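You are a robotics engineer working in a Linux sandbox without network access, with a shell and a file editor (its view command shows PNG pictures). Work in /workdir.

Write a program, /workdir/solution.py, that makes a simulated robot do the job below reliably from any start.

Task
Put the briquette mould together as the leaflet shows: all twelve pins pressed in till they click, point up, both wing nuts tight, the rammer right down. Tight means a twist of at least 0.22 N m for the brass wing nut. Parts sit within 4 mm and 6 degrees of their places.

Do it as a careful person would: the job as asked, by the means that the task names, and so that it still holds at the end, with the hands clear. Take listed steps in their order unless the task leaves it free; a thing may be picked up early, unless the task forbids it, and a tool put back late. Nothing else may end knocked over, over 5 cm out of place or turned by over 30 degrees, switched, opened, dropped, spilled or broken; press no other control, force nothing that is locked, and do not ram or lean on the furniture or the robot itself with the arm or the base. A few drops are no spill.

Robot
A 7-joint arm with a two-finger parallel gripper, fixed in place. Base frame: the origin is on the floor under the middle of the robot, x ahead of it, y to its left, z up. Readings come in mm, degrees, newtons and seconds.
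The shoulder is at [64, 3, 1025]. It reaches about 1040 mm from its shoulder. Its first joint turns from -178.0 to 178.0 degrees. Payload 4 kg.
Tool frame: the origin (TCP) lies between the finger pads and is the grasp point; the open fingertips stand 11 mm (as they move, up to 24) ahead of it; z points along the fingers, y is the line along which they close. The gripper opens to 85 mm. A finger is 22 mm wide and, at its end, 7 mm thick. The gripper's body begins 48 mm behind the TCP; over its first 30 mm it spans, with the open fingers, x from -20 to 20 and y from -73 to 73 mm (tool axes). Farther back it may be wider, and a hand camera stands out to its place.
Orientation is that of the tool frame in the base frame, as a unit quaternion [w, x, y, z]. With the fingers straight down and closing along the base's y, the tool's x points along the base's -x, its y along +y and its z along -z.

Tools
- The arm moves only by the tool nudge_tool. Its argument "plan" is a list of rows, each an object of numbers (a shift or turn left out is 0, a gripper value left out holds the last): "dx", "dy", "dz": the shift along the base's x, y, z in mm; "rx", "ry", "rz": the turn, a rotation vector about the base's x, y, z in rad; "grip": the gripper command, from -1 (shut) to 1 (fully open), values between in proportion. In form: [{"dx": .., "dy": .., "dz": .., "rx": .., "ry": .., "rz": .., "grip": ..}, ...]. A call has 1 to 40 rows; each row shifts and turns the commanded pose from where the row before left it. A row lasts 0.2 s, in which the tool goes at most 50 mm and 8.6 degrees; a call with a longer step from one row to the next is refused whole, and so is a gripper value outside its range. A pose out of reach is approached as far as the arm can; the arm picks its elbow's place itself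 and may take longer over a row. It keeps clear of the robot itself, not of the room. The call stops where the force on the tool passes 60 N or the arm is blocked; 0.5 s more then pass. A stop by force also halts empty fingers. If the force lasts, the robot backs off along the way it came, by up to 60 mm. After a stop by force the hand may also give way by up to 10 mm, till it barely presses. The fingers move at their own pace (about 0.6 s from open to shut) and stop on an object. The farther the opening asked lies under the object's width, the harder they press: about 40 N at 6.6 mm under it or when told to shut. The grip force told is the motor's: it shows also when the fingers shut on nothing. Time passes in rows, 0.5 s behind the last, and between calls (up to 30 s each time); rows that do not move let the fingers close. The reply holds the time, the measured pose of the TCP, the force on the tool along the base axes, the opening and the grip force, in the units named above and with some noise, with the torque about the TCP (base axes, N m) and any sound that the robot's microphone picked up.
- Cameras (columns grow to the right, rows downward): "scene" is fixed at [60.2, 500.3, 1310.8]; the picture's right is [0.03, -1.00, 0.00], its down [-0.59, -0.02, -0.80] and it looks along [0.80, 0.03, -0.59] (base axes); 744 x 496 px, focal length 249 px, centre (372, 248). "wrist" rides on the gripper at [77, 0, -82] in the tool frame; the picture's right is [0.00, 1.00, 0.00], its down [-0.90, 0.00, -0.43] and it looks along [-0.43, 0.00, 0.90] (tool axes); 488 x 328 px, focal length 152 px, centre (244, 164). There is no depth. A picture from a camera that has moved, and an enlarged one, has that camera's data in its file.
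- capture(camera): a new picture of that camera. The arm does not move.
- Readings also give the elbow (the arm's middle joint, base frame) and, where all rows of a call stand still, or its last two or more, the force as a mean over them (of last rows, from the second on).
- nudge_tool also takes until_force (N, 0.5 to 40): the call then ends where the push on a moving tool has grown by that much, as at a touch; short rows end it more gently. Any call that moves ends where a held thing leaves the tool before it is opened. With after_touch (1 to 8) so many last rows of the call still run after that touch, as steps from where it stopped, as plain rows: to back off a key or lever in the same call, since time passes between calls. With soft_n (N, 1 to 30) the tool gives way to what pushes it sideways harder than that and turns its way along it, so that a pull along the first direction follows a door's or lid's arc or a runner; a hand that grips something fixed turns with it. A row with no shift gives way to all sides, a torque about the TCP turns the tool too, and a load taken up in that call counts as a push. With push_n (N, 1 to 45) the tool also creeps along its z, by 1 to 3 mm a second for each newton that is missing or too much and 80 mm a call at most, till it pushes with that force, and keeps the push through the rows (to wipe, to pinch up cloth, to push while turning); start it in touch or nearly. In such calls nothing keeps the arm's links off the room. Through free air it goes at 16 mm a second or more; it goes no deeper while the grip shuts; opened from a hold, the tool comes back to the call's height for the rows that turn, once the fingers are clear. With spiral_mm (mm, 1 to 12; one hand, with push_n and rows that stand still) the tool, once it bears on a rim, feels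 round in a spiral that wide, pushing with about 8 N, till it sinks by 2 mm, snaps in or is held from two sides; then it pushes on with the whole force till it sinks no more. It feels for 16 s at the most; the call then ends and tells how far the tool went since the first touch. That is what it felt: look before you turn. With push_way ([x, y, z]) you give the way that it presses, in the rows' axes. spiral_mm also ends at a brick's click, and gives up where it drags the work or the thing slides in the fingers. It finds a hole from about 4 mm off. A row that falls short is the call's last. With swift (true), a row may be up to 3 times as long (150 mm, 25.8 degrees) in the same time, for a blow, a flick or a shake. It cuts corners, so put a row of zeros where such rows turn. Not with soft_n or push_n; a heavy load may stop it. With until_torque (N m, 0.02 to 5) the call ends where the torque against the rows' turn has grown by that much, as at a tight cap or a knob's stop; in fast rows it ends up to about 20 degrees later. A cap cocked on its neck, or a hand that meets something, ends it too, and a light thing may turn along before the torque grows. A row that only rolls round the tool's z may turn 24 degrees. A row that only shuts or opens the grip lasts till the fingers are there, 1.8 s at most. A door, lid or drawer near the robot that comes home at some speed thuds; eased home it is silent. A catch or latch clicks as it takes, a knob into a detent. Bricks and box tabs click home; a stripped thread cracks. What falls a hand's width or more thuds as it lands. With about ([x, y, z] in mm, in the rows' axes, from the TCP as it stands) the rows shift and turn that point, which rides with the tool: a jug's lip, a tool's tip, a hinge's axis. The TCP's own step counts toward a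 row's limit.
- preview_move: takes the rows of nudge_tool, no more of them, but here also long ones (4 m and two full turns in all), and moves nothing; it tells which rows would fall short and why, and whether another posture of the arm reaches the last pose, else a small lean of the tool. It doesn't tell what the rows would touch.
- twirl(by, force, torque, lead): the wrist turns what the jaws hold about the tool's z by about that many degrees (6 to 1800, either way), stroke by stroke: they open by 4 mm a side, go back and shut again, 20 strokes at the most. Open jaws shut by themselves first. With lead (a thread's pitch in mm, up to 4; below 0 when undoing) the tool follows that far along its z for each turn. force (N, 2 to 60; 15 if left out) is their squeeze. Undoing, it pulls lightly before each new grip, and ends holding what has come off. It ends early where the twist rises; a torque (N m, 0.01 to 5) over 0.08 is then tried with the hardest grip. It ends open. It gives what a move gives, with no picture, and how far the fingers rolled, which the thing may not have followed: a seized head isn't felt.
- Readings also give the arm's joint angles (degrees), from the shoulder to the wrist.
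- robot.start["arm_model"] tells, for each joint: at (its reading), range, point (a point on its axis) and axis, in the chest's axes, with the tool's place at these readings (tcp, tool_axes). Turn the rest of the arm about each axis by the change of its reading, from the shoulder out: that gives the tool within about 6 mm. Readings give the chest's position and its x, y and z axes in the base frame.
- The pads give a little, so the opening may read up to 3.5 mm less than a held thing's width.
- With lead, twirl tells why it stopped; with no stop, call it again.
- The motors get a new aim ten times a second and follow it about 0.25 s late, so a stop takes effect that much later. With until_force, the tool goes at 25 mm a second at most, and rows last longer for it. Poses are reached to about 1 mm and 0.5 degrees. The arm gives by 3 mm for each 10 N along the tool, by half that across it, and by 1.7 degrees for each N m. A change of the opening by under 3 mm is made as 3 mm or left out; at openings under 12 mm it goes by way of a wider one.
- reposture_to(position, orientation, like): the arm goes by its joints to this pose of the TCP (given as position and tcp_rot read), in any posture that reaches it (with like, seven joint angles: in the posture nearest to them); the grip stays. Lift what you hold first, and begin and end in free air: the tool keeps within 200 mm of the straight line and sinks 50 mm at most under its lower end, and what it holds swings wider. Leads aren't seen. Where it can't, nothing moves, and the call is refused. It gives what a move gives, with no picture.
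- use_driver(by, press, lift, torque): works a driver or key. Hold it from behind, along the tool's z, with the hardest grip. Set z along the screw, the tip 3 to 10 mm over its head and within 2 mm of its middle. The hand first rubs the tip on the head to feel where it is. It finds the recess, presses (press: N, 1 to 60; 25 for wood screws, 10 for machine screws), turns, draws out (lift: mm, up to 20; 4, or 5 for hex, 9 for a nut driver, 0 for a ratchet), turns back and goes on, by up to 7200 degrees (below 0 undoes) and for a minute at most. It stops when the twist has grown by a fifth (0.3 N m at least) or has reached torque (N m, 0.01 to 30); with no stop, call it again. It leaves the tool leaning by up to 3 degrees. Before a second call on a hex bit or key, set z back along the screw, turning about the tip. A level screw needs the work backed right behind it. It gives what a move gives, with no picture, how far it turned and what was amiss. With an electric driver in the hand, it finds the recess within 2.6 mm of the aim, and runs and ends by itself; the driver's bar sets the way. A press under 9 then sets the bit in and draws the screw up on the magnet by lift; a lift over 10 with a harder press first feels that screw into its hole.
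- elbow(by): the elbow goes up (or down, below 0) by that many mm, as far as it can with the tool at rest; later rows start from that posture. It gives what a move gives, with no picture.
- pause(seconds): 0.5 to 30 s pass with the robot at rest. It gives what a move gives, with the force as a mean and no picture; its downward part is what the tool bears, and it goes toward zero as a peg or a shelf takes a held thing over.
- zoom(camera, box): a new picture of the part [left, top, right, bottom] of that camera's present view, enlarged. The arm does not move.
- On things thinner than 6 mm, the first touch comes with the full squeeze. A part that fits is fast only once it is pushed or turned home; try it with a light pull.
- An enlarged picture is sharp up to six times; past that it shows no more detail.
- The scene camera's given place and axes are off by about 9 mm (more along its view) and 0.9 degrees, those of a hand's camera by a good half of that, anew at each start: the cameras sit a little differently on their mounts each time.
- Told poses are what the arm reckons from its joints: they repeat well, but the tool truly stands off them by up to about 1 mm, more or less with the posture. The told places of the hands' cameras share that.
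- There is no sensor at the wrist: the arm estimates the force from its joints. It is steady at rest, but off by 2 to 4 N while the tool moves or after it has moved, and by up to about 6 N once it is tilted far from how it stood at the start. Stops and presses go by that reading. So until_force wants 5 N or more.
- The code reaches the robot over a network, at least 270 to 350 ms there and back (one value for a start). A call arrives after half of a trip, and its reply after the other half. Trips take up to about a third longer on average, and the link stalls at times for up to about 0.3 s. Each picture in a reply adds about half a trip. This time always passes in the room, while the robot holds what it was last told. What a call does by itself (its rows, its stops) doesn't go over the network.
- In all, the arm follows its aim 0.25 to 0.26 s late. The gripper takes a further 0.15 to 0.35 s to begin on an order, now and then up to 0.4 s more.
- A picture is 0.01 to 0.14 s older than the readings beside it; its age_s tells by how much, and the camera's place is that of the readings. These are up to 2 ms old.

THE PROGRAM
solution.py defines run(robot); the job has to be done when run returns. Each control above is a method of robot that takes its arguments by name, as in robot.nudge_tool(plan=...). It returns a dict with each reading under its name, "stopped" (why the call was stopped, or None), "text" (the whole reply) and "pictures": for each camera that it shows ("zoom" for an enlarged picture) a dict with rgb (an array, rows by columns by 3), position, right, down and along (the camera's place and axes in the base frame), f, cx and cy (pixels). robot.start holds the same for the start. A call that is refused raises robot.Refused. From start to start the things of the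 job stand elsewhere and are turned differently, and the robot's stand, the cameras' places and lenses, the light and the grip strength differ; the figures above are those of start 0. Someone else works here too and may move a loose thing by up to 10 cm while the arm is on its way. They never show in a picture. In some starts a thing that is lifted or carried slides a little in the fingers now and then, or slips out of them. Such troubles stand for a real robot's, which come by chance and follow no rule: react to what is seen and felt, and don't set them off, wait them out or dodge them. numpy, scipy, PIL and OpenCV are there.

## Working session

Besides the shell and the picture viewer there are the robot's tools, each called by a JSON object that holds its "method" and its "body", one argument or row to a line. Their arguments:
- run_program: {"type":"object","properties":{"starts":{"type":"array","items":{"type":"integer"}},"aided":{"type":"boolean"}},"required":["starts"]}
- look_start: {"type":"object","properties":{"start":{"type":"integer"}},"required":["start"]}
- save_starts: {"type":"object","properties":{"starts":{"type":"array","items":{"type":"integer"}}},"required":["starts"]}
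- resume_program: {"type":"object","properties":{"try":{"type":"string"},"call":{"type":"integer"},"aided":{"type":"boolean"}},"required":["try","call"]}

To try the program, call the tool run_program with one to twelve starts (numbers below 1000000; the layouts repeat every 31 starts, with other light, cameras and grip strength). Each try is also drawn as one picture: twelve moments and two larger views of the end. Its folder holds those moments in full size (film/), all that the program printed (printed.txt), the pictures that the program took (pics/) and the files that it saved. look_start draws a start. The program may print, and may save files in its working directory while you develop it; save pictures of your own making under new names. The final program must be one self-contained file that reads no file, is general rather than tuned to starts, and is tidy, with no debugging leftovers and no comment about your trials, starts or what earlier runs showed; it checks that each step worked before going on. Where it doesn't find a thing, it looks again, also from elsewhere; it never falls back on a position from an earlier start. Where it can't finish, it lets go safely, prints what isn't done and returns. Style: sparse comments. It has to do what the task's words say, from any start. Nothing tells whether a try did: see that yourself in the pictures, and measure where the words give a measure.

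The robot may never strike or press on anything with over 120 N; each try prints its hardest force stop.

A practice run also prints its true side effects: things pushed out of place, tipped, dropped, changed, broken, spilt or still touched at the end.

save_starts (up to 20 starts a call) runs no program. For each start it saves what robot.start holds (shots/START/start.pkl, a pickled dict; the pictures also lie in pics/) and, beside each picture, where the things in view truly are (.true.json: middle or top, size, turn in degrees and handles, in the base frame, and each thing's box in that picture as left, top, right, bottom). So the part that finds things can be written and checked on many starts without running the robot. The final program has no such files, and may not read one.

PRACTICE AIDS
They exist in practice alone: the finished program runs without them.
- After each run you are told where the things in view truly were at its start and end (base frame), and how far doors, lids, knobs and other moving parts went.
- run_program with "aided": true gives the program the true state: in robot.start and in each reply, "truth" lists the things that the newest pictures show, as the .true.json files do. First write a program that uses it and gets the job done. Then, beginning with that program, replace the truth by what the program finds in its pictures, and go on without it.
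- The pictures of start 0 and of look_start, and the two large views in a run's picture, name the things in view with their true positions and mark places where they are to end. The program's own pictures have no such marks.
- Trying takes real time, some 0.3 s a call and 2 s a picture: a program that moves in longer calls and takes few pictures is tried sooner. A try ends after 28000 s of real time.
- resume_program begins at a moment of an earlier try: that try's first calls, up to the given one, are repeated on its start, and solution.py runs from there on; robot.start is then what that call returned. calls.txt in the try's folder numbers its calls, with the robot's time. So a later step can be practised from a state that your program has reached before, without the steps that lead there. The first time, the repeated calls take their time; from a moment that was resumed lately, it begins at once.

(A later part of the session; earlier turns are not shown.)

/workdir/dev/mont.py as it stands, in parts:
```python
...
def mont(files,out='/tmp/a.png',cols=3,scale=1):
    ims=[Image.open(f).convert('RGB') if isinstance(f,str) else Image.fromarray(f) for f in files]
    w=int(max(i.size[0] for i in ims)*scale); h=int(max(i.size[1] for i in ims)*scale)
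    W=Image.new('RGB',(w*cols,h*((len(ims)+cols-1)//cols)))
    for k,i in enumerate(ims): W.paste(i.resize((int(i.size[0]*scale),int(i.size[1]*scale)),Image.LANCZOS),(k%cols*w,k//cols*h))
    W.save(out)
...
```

```bash
cd /workdir && ls -la . dev runs && cat dev/lib0.py && nproc && free -g
```

```text
.:
total 44
drwxr-xr-x  7 agent agent 4096 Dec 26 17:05 .
drwxr-xr-x 22 root  root  4096 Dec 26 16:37 ..
drwxr-xr-x  2 agent agent 4096 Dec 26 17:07 dev
-rw-r--r--  1 agent agent  239 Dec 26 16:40 first.py
drwxr-xr-x  2 agent agent 4096 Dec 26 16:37 pics
drwxr-xr-x 14 agent agent 4096 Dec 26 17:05 runs
drwxr-xr-x 22 agent agent 4096 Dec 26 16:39 shots
-rw-r--r--  1 agent agent 4810 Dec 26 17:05 solution.py
drwxr-xr-x  3 agent agent 4096 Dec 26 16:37 start0

dev:
total 44
drwxr-xr-x 2 agent agent 4096 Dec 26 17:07 .
drwxr-xr-x 7 agent agent 4096 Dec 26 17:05 ..
-rw-r--r-- 1 agent agent  376 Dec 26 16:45 X0.npy
-rw-r--r-- 1 agent agent  232 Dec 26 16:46 X1.npy
-rw-r--r-- 1 agent agent 2692 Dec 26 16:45 cal1.py
-rw-r--r-- 1 agent agent 2232 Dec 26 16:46 cal2.py
-rw-r--r-- 1 agent agent 1125 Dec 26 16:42 kin.py
-rw-r--r-- 1 agent agent  169 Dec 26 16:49 last.sh
-rw-r--r-- 1 agent agent 3386 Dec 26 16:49 lib0.py
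-rw-r--r-- 1 agent agent 1010 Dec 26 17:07 m.py
-rw-r--r-- 1 agent agent  568 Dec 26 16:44 mont.py

runs:
total 56
drwxr-xr-x 14 agent agent 4096 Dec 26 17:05 .
drwxr-xr-x  7 agent agent 4096 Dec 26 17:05 ..
drwxr-xr-x  4 agent agent 4096 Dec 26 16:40 002_start0
drwxr-xr-x  4 agent agent 4096 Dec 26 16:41 003_start0
drwxr-xr-x  4 agent agent 4096 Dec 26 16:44 004_start0
drwxr-xr-x  4 agent agent 4096 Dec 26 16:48 005_start0
drwxr-xr-x  4 agent agent 4096 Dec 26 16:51 006_start0
drwxr-xr-x  4 agent agent 4096 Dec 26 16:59 007_start0
drwxr-xr-x  4 agent agent 4096 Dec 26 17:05 008_start1
drwxr-xr-x  4 agent agent 4096 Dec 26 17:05 008_start15
drwxr-xr-x  4 agent agent 4096 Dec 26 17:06 008_start16
drwxr-xr-x  4 agent agent 4096 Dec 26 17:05 008_start19
drwxr-xr-x  4 agent agent 4096 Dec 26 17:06 008_start4
drwxr-xr-x  4 agent agent 4096 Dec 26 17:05 008_start8
import numpy as np, pickle
from scipy.spatial.transform import Rotation as Ro
LOG=[]
def rot(r):
    q=r["tcp_rot"]; return Ro.from_quat([q[1],q[2],q[3],q[0]])
def quat(R):
    q=R.as_quat(); return [float(q[3]),float(q[0]),float(q[1]),float(q[2])]
def down(yaw,tilt=0):
    return Ro.from_euler('z',yaw,degrees=True)*Ro.from_euler('y',-tilt,degrees=True)*Ro.from_quat([1,0,0,0])
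SKIP=("time_s","position","tcp_rot","force","moment","gripper_width","finger_force","joint angles","elbow","chest position","chest axes","joints allow a turn about the tool's z of","mean force")
class B:
    def __init__(s,robot): s.rb=robot; s.r=robot.start; s.sync()
    def sync(s): s.p=np.array(s.r["position"],float); s.R=rot(s.r)
    def show(s,tag):
        r=s.r; print(tag,r["time_s"],r["position"],'e',(r["position"]-s.p).round(1),(rot(r)*s.R.inv()).as_rotvec(degrees=True).round(1),'F',r["force"],'M',r["moment"],'w',r["gripper_width"],r["finger_force"],r["stopped"] or '',[l for l in r["text"].split("\n") if l.split(":")[0] not in SKIP] or '')
    def goto(s,p,R=None,grip=None,step=40,still=0,**kw):
        R=s.R if R is None else R
        d=np.array(p)-s.p; w=(R*s.R.inv()).as_rotvec()
        n=min(int(max(np.linalg.norm(d)/step,np.linalg.norm(w)/0.13))+1,40-still)
        row=dict(dx=d[0]/n,dy=d[1]/n,dz=d[2]/n,rx=w[0]/n,ry=w[1]/n,rz=w[2]/n)
        if grip is not None: row["grip"]=grip
        s.nudge([row]*n+[{}]*still,**kw)
    def nudge(s,plan,**kw):
        s.r=s.rb.nudge_tool(plan=plan,**kw)
        for row in plan:
            s.p=s.p+[row.get(k,0) for k in("dx","dy","dz")]; s.R=Ro.from_rotvec([row.get(k,0) for k in("rx","ry","rz")])*s.R
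        s.show("n")
        if s.r["stopped"] or "push_n" in kw or "soft_n" in kw: s.sync()
    def call(s,name,**kw):
        s.r=getattr(s.rb,name)(**kw); s.show(name); s.sync()
    def repost(s,p,R,like):
        s.r=s.rb.reposture_to(position=[float(x) for x in p],orientation=quat(R),like=like); s.p=np.array(p,float); s.R=R; s.show("repost")
    def look(s,tag,target=None,zoom=1,cam="wrist"):
        if zoom==1:
            z=s.rb.capture(camera=cam); pic=z["pictures"][cam]
        else:
            st=s.rb.start["pictures"].get(cam)
            if cam=="wrist":
                R=rot(s.r); pos=np.array(s.r["position"])+R.apply([77,0,-81.5])
                ax=R.apply(np.array([[0,1,0],[-.902,0,-.431],[-.431,0,.902]])); st=dict(f=152.2,cx=244,cy=164,rgb=np.zeros((328,488)))
            else: pos=st["position"]; ax=np.array([st["right"],st["down"],st["along"]])
            c=ax@(np.array(target)-pos); u=st["f"]*c[0]/c[2]+st["cx"]; v=st["f"]*c[1]/c[2]+st["cy"]
            H,W=st["rgb"].shape[:2]; w=W/zoom/2; h=H/zoom/2
            u=np.clip(u,w,W-w); v=np.clip(v,h,H-h)
            z=s.rb.zoom(camera=cam,box=[int(round(x)) for x in (u-w,v-h,u+w,v+h)]); pic=z["pictures"]["zoom"]
        LOG.append(dict(tag=tag,pic=pic,r={k:v for k,v in s.r.items() if k!='pictures'},z={k:v for k,v in z.items() if k!='pictures'}))
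        pickle.dump(LOG,open("log.pkl","wb"))
        return pic
def g(w): return w/42.5-1
def tf(c,u,v,z): return np.array([c[0]+(u+v)*0.70711,c[1]+(v-u)*0.70711,z])
def truth(b,name,near=None):
    print('   TRUTH',[(t['centre'],t['yaw'],t['tilt'],t['foot_top_z']) for t in LOG[-1]['z'].get('truth',[]) if name in t['name'] and (near is None or np.hypot(*(np.array(t['centre'][:2])-near[:2]))<70)])
2
               total        used        free      shared  buff/cache   available
Mem:               3           0           3           0           0           3
Swap:              0           0           0
```

View /workdir/start0/pics/000_scene.png

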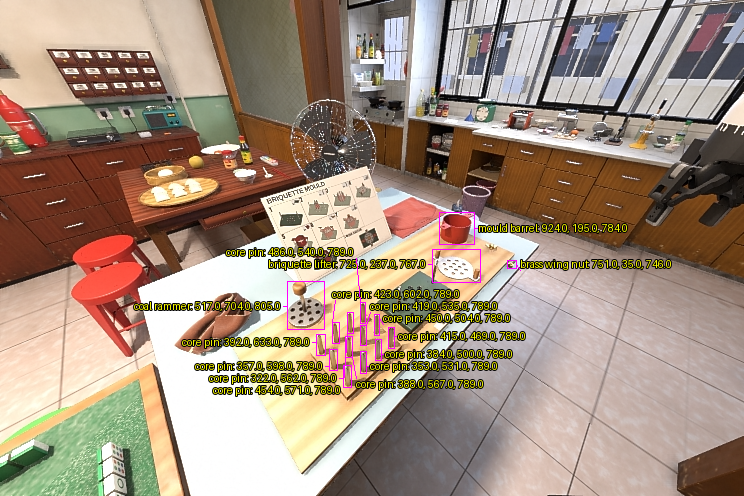

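```bash
cd /workdir && cat dev/mont.py dev/last.sh dev/m.py dev/cal2.py; cat solution.py | sed -n '58,200p'; python -c "
import pickle
for f in ['runs/004_start0/log.pkl','runs/008_start1/log.pkl']:
    L=pickle.load(open(f,'rb'))
    for i,e in enumerate(L): print(i,e['tag'],e['r']['position'],round(e['pic']['f']),e['pic']['rgb'].shape)
print(L[1]['z'].keys()); print(L[1]['pic'].keys()); print(L[1]['z']['truth'])
"; python -V; python -c "import cv2,scipy,numpy;print(cv2.__version__,scipy.__version__,numpy.__version__)"
```

```text
import sys
from PIL import Image
def mont(files,out='/tmp/a.png',cols=3,scale=1):
    ims=[Image.open(f).convert('RGB') if isinstance(f,str) else Image.fromarray(f) for f in files]
    w=int(max(i.size[0] for i in ims)*scale); h=int(max(i.size[1] for i in ims)*scale)
    W=Image.new('RGB',(w*cols,h*((len(ims)+cols-1)//cols)))
    for k,i in enumerate(ims): W.paste(i.resize((int(i.size[0]*scale),int(i.size[1]*scale)),Image.LANCZOS),(k%cols*w,k//cols*h))
    W.save(out)
if __name__=="__main__":
    mont(sys.argv[3:],cols=int(sys.argv[1]),scale=float(sys.argv[2]))
R=$(ls -d runs/* | tail -1); cut -c1-400 $R/printed.txt | tail -n ${1:-80}; python3 dev/mont.py ${2:-4} ${3:-1} $(ls $R/pics/*.png | grep -v '/000_' | tail -n ${4:-16})
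import pickle,numpy as np,glob
from scipy.spatial.transform import Rotation as Ro
np.set_printoptions(precision=3,suppress=True,linewidth=200)
rows=[];rhs=[];Ms=[]
for k,f in enumerate(['runs/004_start0']+sorted(glob.glob('runs/008*'))):
    L=pickle.load(open(f+'/log.pkl','rb'))
    for l in L:
        p=l['pic'];q=l['r']['tcp_rot'];R=Ro.from_quat([q[1],q[2],q[3],q[0]]).as_matrix();A=np.array([p['right'],p['down'],p['along']]).T
        Ms.append(R.T@A); a=np.zeros((3,24)); a[:,:3]=R; a[:,3+3*k:6+3*k]=np.eye(3); rows.append(a); rhs.append(p['position']-l['r']['position'])
x=np.linalg.lstsq(np.vstack(rows),np.concatenate(rhs),rcond=None)[0]; print(x.reshape(-1,3)); print((np.vstack(rows)@x-np.concatenate(rhs)).reshape(-1,3).std(0)); print(np.mean(Ms,0).round(4).tolist())
for s in (0,1,4,8,15,16,19):
    st=pickle.load(open(f'shots/{s}/start.pkl','rb'));p=st['pictures']['wrist'];A=np.array([p['right'],p['down'],p['along']]).T
    R=A@np.mean(Ms,0).T; print(s,p['position']-st['position']-R@x[:3])
import sys; sys.path.insert(0,'dev')
from cal1 import *
PAT=np.array([[15*np.cos(a),15*np.sin(a),0] for a in np.radians(45+90*np.arange(4))]+[[36*np.cos(a),36*np.sin(a),0] for a in np.radians(22.5+45*np.arange(8))])
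def pose(x,P): return P@Ro.from_euler('z',x[3],degrees=True).as_matrix().T+x[:3]
obs=[]
xs=np.load('dev/X0.npy'); b0=np.array([571.2,390,769,-45])
for l in L:
    if l['tag'] in('base','base6'):
        H=holes(l['pic']); uv=np.array([h[0] for h in H])
        i=np.argmin(np.linalg.norm(uv[:,None]-proj(l['pic'],xs[:6],pose(b0,PAT))[None],axis=2),1); obs.append((l['pic'],uv,i))
# pin tips
p=[l for l in L if l['tag']=='rack'][0]['pic']
im=p['rgb'].astype(float); s=ni.gaussian_filter(im[...,2]-0.6*im[...,0],1.5)
G=np.array([[44*(i-1.5),44*(j-1),0] for j in range(3) for i in range(4)]); r0=np.array([404,551,832,-45.])
tips=[]
for u,v in proj(p,xs[:6],pose(r0,G))[4:]:
    u=int(u);v=int(v); w=s[v-9:v+10,u-9:u+10]; k=np.clip(w-(w.max()+np.median(w))/2,0,None); c=ni.center_of_mass(k); tips.append([u-9+c[1],v-9+c[0]])
tips=np.array(tips)
def res(x):
    return np.concatenate([((proj(q,x[:6],pose(x[6:10],PAT[i]))-uv)/q['f']*230).ravel() for q,uv,i in obs]+[(proj(p,x[:6],pose(np.r_[x[10:12],832,x[12]],G[4:]))-tips).ravel()/2,x[:3]*0.002,x[3:6]*0.01])
s=least_squares(res,np.r_[xs[:6],b0,404,551,-45]); print(s.x,np.sqrt(np.mean(s.fun**2))); print(s.fun[-22:-6].reshape(-1,2))
np.save('dev/X1.npy',s.x)
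X=s.x[:6]
def ortho(p,c,yaw,z,half,ppm):
    n=int(2*half*ppm); g=(np.arange(n)+0.5)/ppm-half
    U,V=np.meshgrid(g,-g); P=pose(np.r_[c[:2],z,yaw],np.stack([U,V,0*U],-1)); uv=proj(p,X,P).astype(np.float32)
    o=cv2.remap(p['rgb'],uv[...,0],uv[...,1],cv2.INTER_CUBIC)
    for t in range(-int(half)//10*10,int(half)+1,10):
        k=int((t+half)*ppm)
        for t2 in range(-int(half)//10*10,int(half)+1,10):
            k2=int((t2+half)*ppm)
            if 0<=k<n and 0<=k2<n: cv2.circle(o,(k,k2),2 if t%50==0 and t2%50==0 else 1,(255,0,255),-1)
    return o
T={l['tag']:l['pic'] for l in L[::-1]}
from mont import mont
mont([ortho(T['base'],s.x[6:8],-45,s.x[8],100,4),ortho(T['lifter'],[725,237],-45,750,100,4),ortho(T['barrel'],[924,195],-51,822,100,4),ortho(T['rammer'],[517,704],-73,757,100,4)],cols=2)
def view(b,tag,target,dist,zoom,lean=10,dyaw=0,t0=0):
    az=np.degrees(np.arctan2(target[1],target[0]-60))
    for t in range(t0,70,5):
        p,R=aim(b,target,dist,az+dyaw,t,lean)
        if reach(p,R)<715: break
    b.goto(p,R); b.look(tag,target,zoom)
def run(robot):
    b=B(robot)
    T={t["name"].split()[-1]:np.array(t["centre"]) for t in robot.start["truth"]}
    rack=np.mean([t["centre"] for t in robot.start["truth"] if "pin" in t["name"]],0)
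    base=tf(rack,233.7,4.8,767)
    az=np.degrees(np.arctan2(base[1],base[0]-60))
    b.repost(*aim(b,base,300,45),[az,20,0,80,0,80,45-az])
    b.look("over")
    for yaw in (-25,115,45):
        b.goto(*aim(b,base,235,yaw,lean=15)); b.look("base",base,3)
    b.goto(*aim(b,tf(rack,0,0,832),200,45,lean=10)); b.look("rack",tf(rack,0,0,832),2)
    b.goto(b.p+[0,0,20])
    view(b,"rammer",T["rammer"]-[0,0,48],290,3,t0=10,lean=0)
    b.goto(base+[0,0,200],down(45))
    view(b,"right",tf(base,330,0,747),340,1.3)
    view(b,"lifter",T["lifter"]-[0,0,16],250,2)
    view(b,"barrel",T["barrel"]+[0,0,38],230,2)
    view(b,"nut",T["nut"],190,6,lean=0)
    view(b,"nut2",T["nut"],190,6,lean=25,dyaw=50)
0 over [568.6, 385.5, 999.6] 152 (328, 488, 3)
1 base [551.7, 366.7, 915.6] 454 (328, 488, 3)
2 base [586.3, 366.5, 915.8] 456 (328, 488, 3)
3 base [550.9, 403.2, 915.3] 454 (328, 488, 3)
4 base [583.8, 405.3, 914.9] 458 (328, 488, 3)
5 basefull [569.8, 384.4, 915.6] 152 (328, 488, 3)
6 base6 [519.0, 334.5, 895.2] 917 (328, 488, 3)
7 rack [403.5, 551.3, 899.8] 304 (328, 488, 3)
8 pin [403.5, 551.3, 899.8] 756 (328, 488, 3)
9 rammer [451.3, 620.4, 929.9] 458 (328, 488, 3)
10 lifter [690.5, 220.2, 898.7] 379 (328, 488, 3)
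11 nuts [719.4, 36.5, 850.7] 152 (328, 488, 3)
12 nut [719.4, 36.5, 850.7] 908 (328, 488, 3)
13 barrel [830.4, 169.0, 930.0] 304 (328, 488, 3)
0 over [483.9, 301.0, 981.2] 152 (328, 488, 3)
1 base [487.5, 324.9, 913.2] 458 (328, 488, 3)
2 base [508.0, 303.5, 913.1] 456 (328, 488, 3)
3 base [489.9, 306.8, 913.6] 456 (328, 488, 3)
4 rack [302.0, 450.9, 947.8] 304 (328, 488, 3)
5 rammer [431.7, 521.0, 949.3] 456 (328, 488, 3)
6 right [695.3, 79.0, 998.1] 198 (328, 488, 3)
7 lifter [621.3, 156.8, 916.8] 304 (328, 488, 3)
8 barrel [805.6, 79.5, 946.5] 304 (328, 488, 3)
9 nut [596.4, -3.4, 864.6] 906 (328, 488, 3)
10 nut2 [675.9, -1.4, 846.7] 906 (328, 488, 3)
dict_keys(['stopped', 'text', '3.01 times; it has an f, cx and cy of its own', 'truth'])
dict_keys(['position', 'right', 'down', 'along', 'f', 'cx', 'cy', 'age_s', 'rgb'])
[{'name': 'briquette lifter', 'centre': [654.0, 166.0, 767.0], 'size': [118.0, 172.0, 40.0], 'yaw': -45.0, 'tilt': 0, 'foot_top_z': [747.0, 787.0]}, {'name': 'mould barrel', 'centre': [890.0, 89.0, 784.0], 'size': [186.0, 110.0, 75.0], 'yaw': -36.0, 'tilt': 0, 'foot_top_z': [747.0, 822.0]}, {'name': 'coal rammer', 'centre': [498.0, 612.0, 805.0], 'size': [100.0, 100.0, 116.0], 'yaw': -151.0, 'tilt': 0, 'foot_top_z': [747.0, 863.0]}, {'name': 'core pin', 'centre': [251.0, 492.0, 789.0], 'size': [12.0, 12.0, 85.0], 'yaw': -45.0, 'tilt': 0, 'foot_top_z': [747.0, 832.0]}, {'name': 'core pin', 'centre': [282.0, 460.0, 789.0], 'size': [12.0, 12.0, 85.0], 'yaw': -45.0, 'tilt': 0, 'foot_top_z': [747.0, 832.0]}, {'name': 'core pin', 'centre': [313.0, 429.0, 789.0], 'size': [12.0, 12.0, 85.0], 'yaw': -45.0, 'tilt': 0, 'foot_top_z': [747.0, 832.0]}, {'name': 'core pin', 'centre': [344.0, 398.0, 789.0], 'size': [12.0, 12.0, 85.0], 'yaw': -45.0, 'tilt': 0, 'foot_top_z':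 [747.0, 832.0]}, {'name': 'core pin', 'centre': [286.0, 527.0, 789.0], 'size': [12.0, 12.0, 85.0], 'yaw': -45.0, 'tilt': 0, 'foot_top_z': [747.0, 832.0]}, {'name': 'core pin', 'centre': [317.0, 496.0, 789.0], 'size': [12.0, 12.0, 85.0], 'yaw': -45.0, 'tilt': 0, 'foot_top_z': [747.0, 832.0]}, {'name': 'core pin', 'centre': [348.0, 465.0, 789.0], 'size': [12.0, 12.0, 85.0], 'yaw': -45.0, 'tilt': 0, 'foot_top_z': [747.0, 832.0]}, {'name': 'core pin', 'centre': [380.0, 434.0, 789.0], 'size': [12.0, 12.0, 85.0], 'yaw': -45.0, 'tilt': 0, 'foot_top_z': [747.0, 832.0]}, {'name': 'core pin', 'centre': [322.0, 562.0, 789.0], 'size': [12.0, 12.0, 85.0], 'yaw': -45.0, 'tilt': 0, 'foot_top_z': [747.0, 832.0]}, {'name': 'core pin', 'centre': [353.0, 531.0, 789.0], 'size': [12.0, 12.0, 85.0], 'yaw': -45.0, 'tilt': 0, 'foot_top_z': [747.0, 832.0]}, {'name': 'core pin', 'centre': [384.0, 500.0, 789.0], 'size': [12.0, 12.0, 85.0], 'yaw': -45.0, 'tilt': 0, 'foot_top_z': [747.0, 832.0]}, {'name': 'core pin', 'centre': [415.0, 469.0, 789.0], 'size': [12.0, 12.0, 85.0], 'yaw': -45.0, 'tilt': 0, 'foot_top_z': [747.0, 832.0]}, {'name': 'brass wing nut', 'centre': [674.0, -3.0, 755.0], 'size': [42.0, 17.0, 22.0], 'yaw': 19.0, 'tilt': 90, 'foot_top_z': [747.0, 764.0]}]
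Python 3.13.15
4.12.0 1.16.1 2.3.5
```

```bash
cd /workdir && python -c "
import pickle,sys
sys.path.insert(0,'dev')
from mont import mont
L=pickle.load(open('runs/008_start1/log.pkl','rb'))
L0=pickle.load(open('runs/004_start0/log.pkl','rb'))
mont([e['pic']['rgb'] for e in L]+[L0[12]['pic']['rgb']],cols=4)
"
```

```text
(no output)
```

View /tmp/a.png

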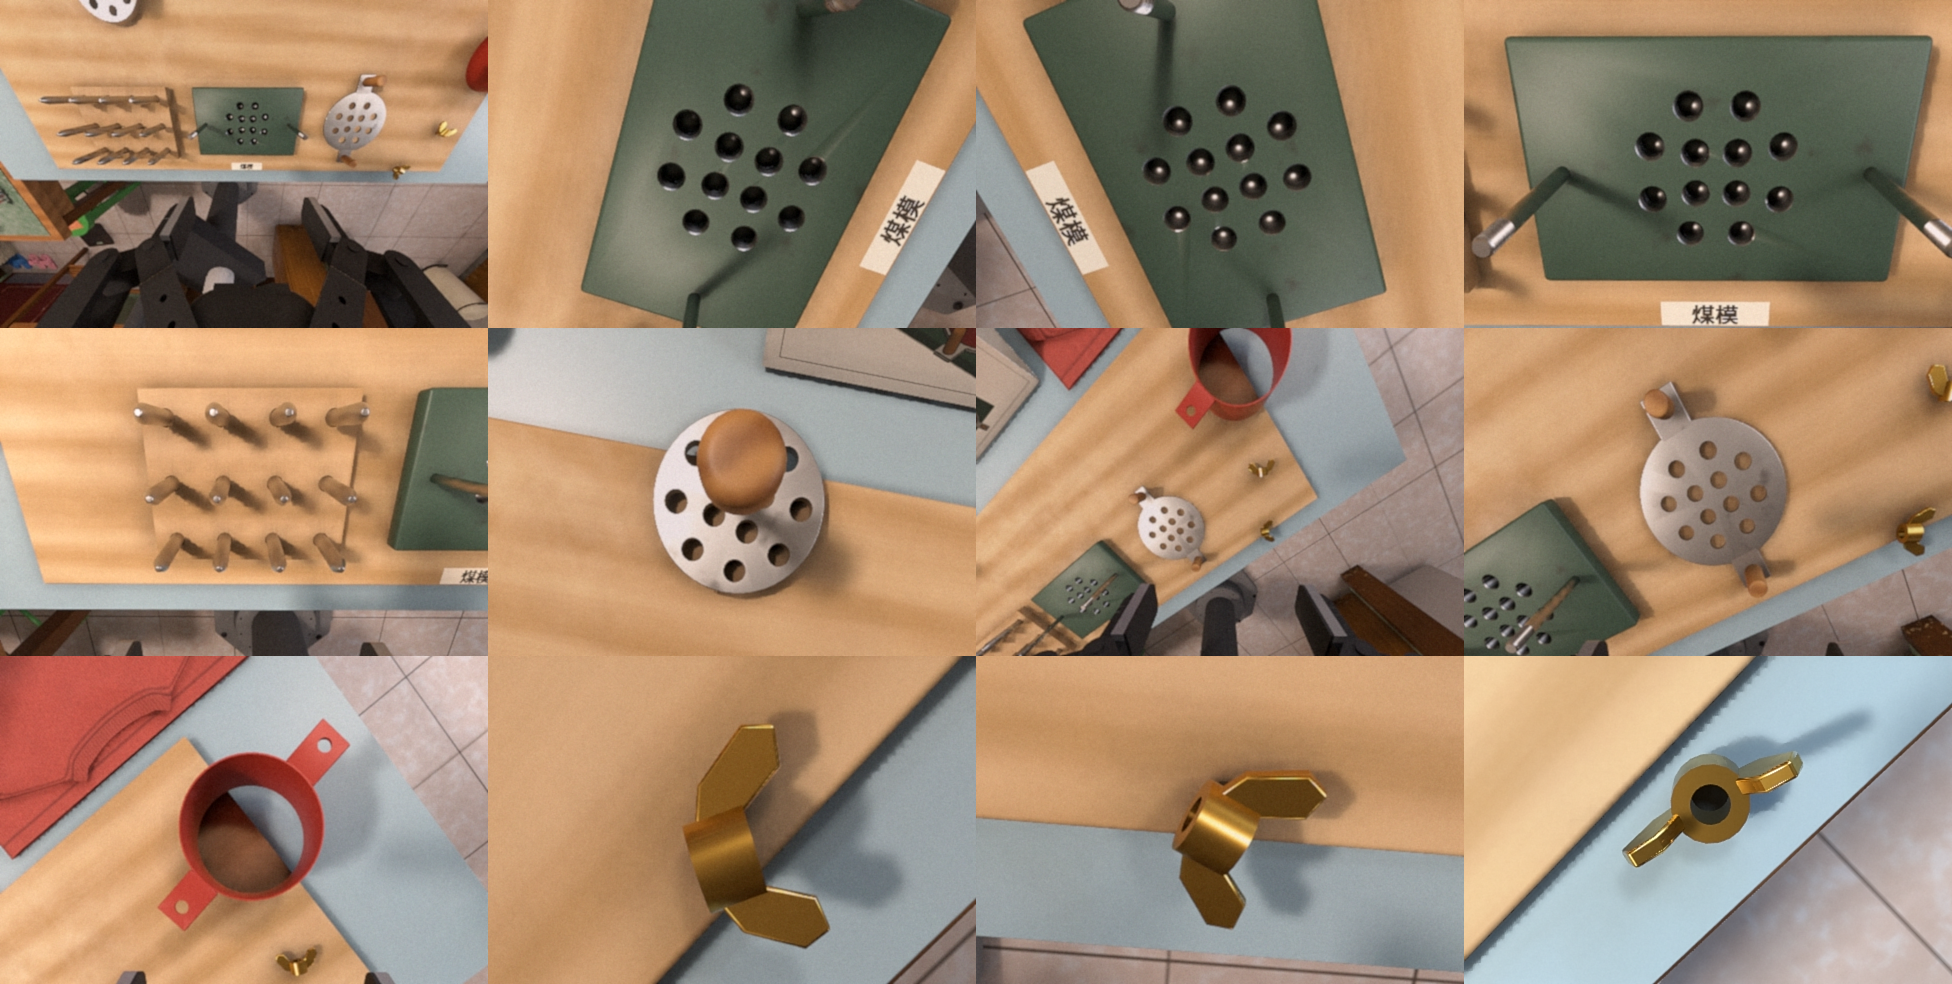

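```bash
cd /workdir && python -c "
import pickle,json,numpy as np
s2=2**-.5
for s in range(20):
    st=pickle.load(open(f'shots/{s}/start.pkl','rb'))
    T=json.load(open(f'shots/{s}/pics/000_scene.true.json'))
    T=T if isinstance(T,list) else T.get('things',T)
    pins=np.array([t['centre'] for t in T if 'pin' in t['name']])
    uv=lambda c:np.array([(c[0]-60-c[1])*s2,(c[0]-60+c[1])*s2])
    P=np.array([uv(p) for p in pins]); b=P.mean(0)+[233.7,4.8]
    o=' '.join('%s(%d,%d|%d y%d%s)'%(t['name'].split()[-1][:3],*(uv(t['centre'])-b),np.hypot(*uv(t['centre'])),t['yaw'],' t%d z%d-%d'%(t['tilt'],*t['foot_top_z']) if t['tilt'] or 'nut' in t['name'] else '') for t in T if 'pin' not in t['name'])
    print(s,st['chest position'][2],'base',b.round(),int(np.hypot(*b)),'pinmax',int(np.hypot(*P.T).max()),len(P),o)
"; ls runs/005_start0/pics runs/006_start0/pics runs/007_start0/pics | grep png | tr '\n' ' '; python dev/mont.py 4 1 $(ls runs/005_start0/pics/*.png runs/007_start0/pics/*.png | grep -v /000_ | head -16)
```

```text
0 1024.9 base [ 87. 637.] 643 pinmax 714 12 lif(215,0|705 y-45) bar(386,111|885 y-51) ram(-261,183|839 y-73) nut(376,-124|691 y120 t0 z735-757)
1 1024.8 base [ 87. 537.] 544 pinmax 620 12 lif(215,0|616 y-45) bar(436,112|834 y-36) ram(-210,205|752 y-151) nut(349,-105|614 y19 t90 z747-764)
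2 1024.9 base [ 37. 587.] 588 pinmax 684 12 lif(215,0|639 y-45) bar(344,145|826 y-45) ram(-218,135|744 y-110) nut(375,-48|678 y106 t90 z747-764)
3 1024.7 base [ 87. 537.] 544 pinmax 620 12 lif(215,0|616 y-45) bar(389,123|814 y128) ram(-184,175|719 y14) nut(436,-47|717 y-134 t90 z747-764)
4 1025.0 base [-63. 537.] 540 pinmax 685 12 lif(215,0|558 y-45) bar(424,157|783 y-60) ram(-223,135|730 y-63) nut(372,-131|510 y102 t90 z735-752)
5 1024.8 base [ 37. 637.] 638 pinmax 731 12 lif(215,0|685 y-45) bar(442,107|886 y51) ram(-198,153|806 y163) nut(379,-49|720 y13 t90 z747-764)
6 1024.7 base [-13. 537.] 537 pinmax 661 12 lif(213,-48|528 y-138) bar(367,142|766 y-146) ram(-220,161|736 y-9) nut(354,-78|572 y-157 t90 z747-764)
7 1024.9 base [ 87. 587.] 593 pinmax 667 12 lif(214,0|660 y-45) bar(421,157|901 y155) ram(-231,189|789 y73) nut(389,-35|728 y131 t90 z747-764)
8 1024.6 base [137. 637.] 651 pinmax 702 12 lif(212,-27|702 y34) bar(435,147|971 y-38) ram(-197,187|827 y-96) nut(402,-114|751 y112 t79 z726-764)
9 1024.9 base [ 37. 587.] 588 pinmax 684 12 lif(215,0|639 y-45) bar(344,145|826 y-45) ram(-246,172|787 y-121) nut(368,-137|605 y98 t90 z735-752)
10 1024.7 base [ 87. 587.] 593 pinmax 667 12 lif(214,0|660 y-45) bar(387,151|878 y-36) ram(-260,145|752 y-171) nut(347,-129|631 y161 t90 z735-752)
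11 1024.9 base [ 37. 537.] 538 pinmax 639 12 lif(212,-30|565 y58) bar(383,173|826 y-39) ram(-261,152|724 y146) nut(370,-89|605 y151 t90 z747-764)
12 1024.7 base [ 37. 637.] 638 pinmax 731 12 lif(214,0|685 y-45) bar(395,101|855 y-88) ram(-210,136|792 y-54) nut(360,-57|702 y-55 t90 z747-764)
13 1024.7 base [-13. 537.] 537 pinmax 661 12 lif(215,0|574 y-45) bar(345,145|759 y-45) ram(-250,194|777 y-101) nut(349,-96|554 y-131 t90 z747-764)
14 1025.0 base [-13. 537.] 537 pinmax 661 12 lif(232,-72|513 y-149) bar(345,144|759 y-45) ram(-197,156|724 y67) nut(444,-20|673 y-120 t90 z747-764)
15 1024.8 base [-13. 587.] 587 pinmax 705 12 lif(198,84|696 y118) bar(397,135|818 y75) ram(-216,140|763 y-134) nut(402,-121|607 y59 t82 z727-762)
16 1024.9 base [-63. 587.] 590 pinmax 729 12 lif(215,0|606 y-45) bar(345,145|785 y-45) ram(-263,180|834 y-165) nut(333,-129|531 y96 t89 z728-758)
17 1024.7 base [ 37. 537.] 538 pinmax 639 12 lif(210,39|627 y-135) bar(384,140|797 y35) ram(-192,181|735 y168) nut(314,-125|541 y5 t90 z735-752)
18 1024.8 base [ 37. 637.] 638 pinmax 731 12 lif(215,0|685 y-45) bar(421,165|924 y143) ram(-211,183|839 y-127) nut(384,-53|720 y128 t90 z747-764)
19 1024.7 base [137. 637.] 651 pinmax 702 12 lif(215,0|728 y-45) bar(345,146|919 y-45) ram(-278,256|904 y44 t11 z735-867) nut(345,-126|703 y-109 t90 z729-757)
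000_scene.png 000_wrist.png 005_zoom.png 007_zoom.png 010_zoom.png 012_zoom.png 018_zoom.png 019_zoom.png 037_zoom.png 038_zoom.png 041_zoom.png 000_scene.png 000_wrist.png 014_zoom.png 026_zoom.png 042_zoom.png 046_zoom.png 000_scene.png 000_wrist.png 040_zoom.png 159_zoom.png 161_zoom.png 163_zoom.png 
```

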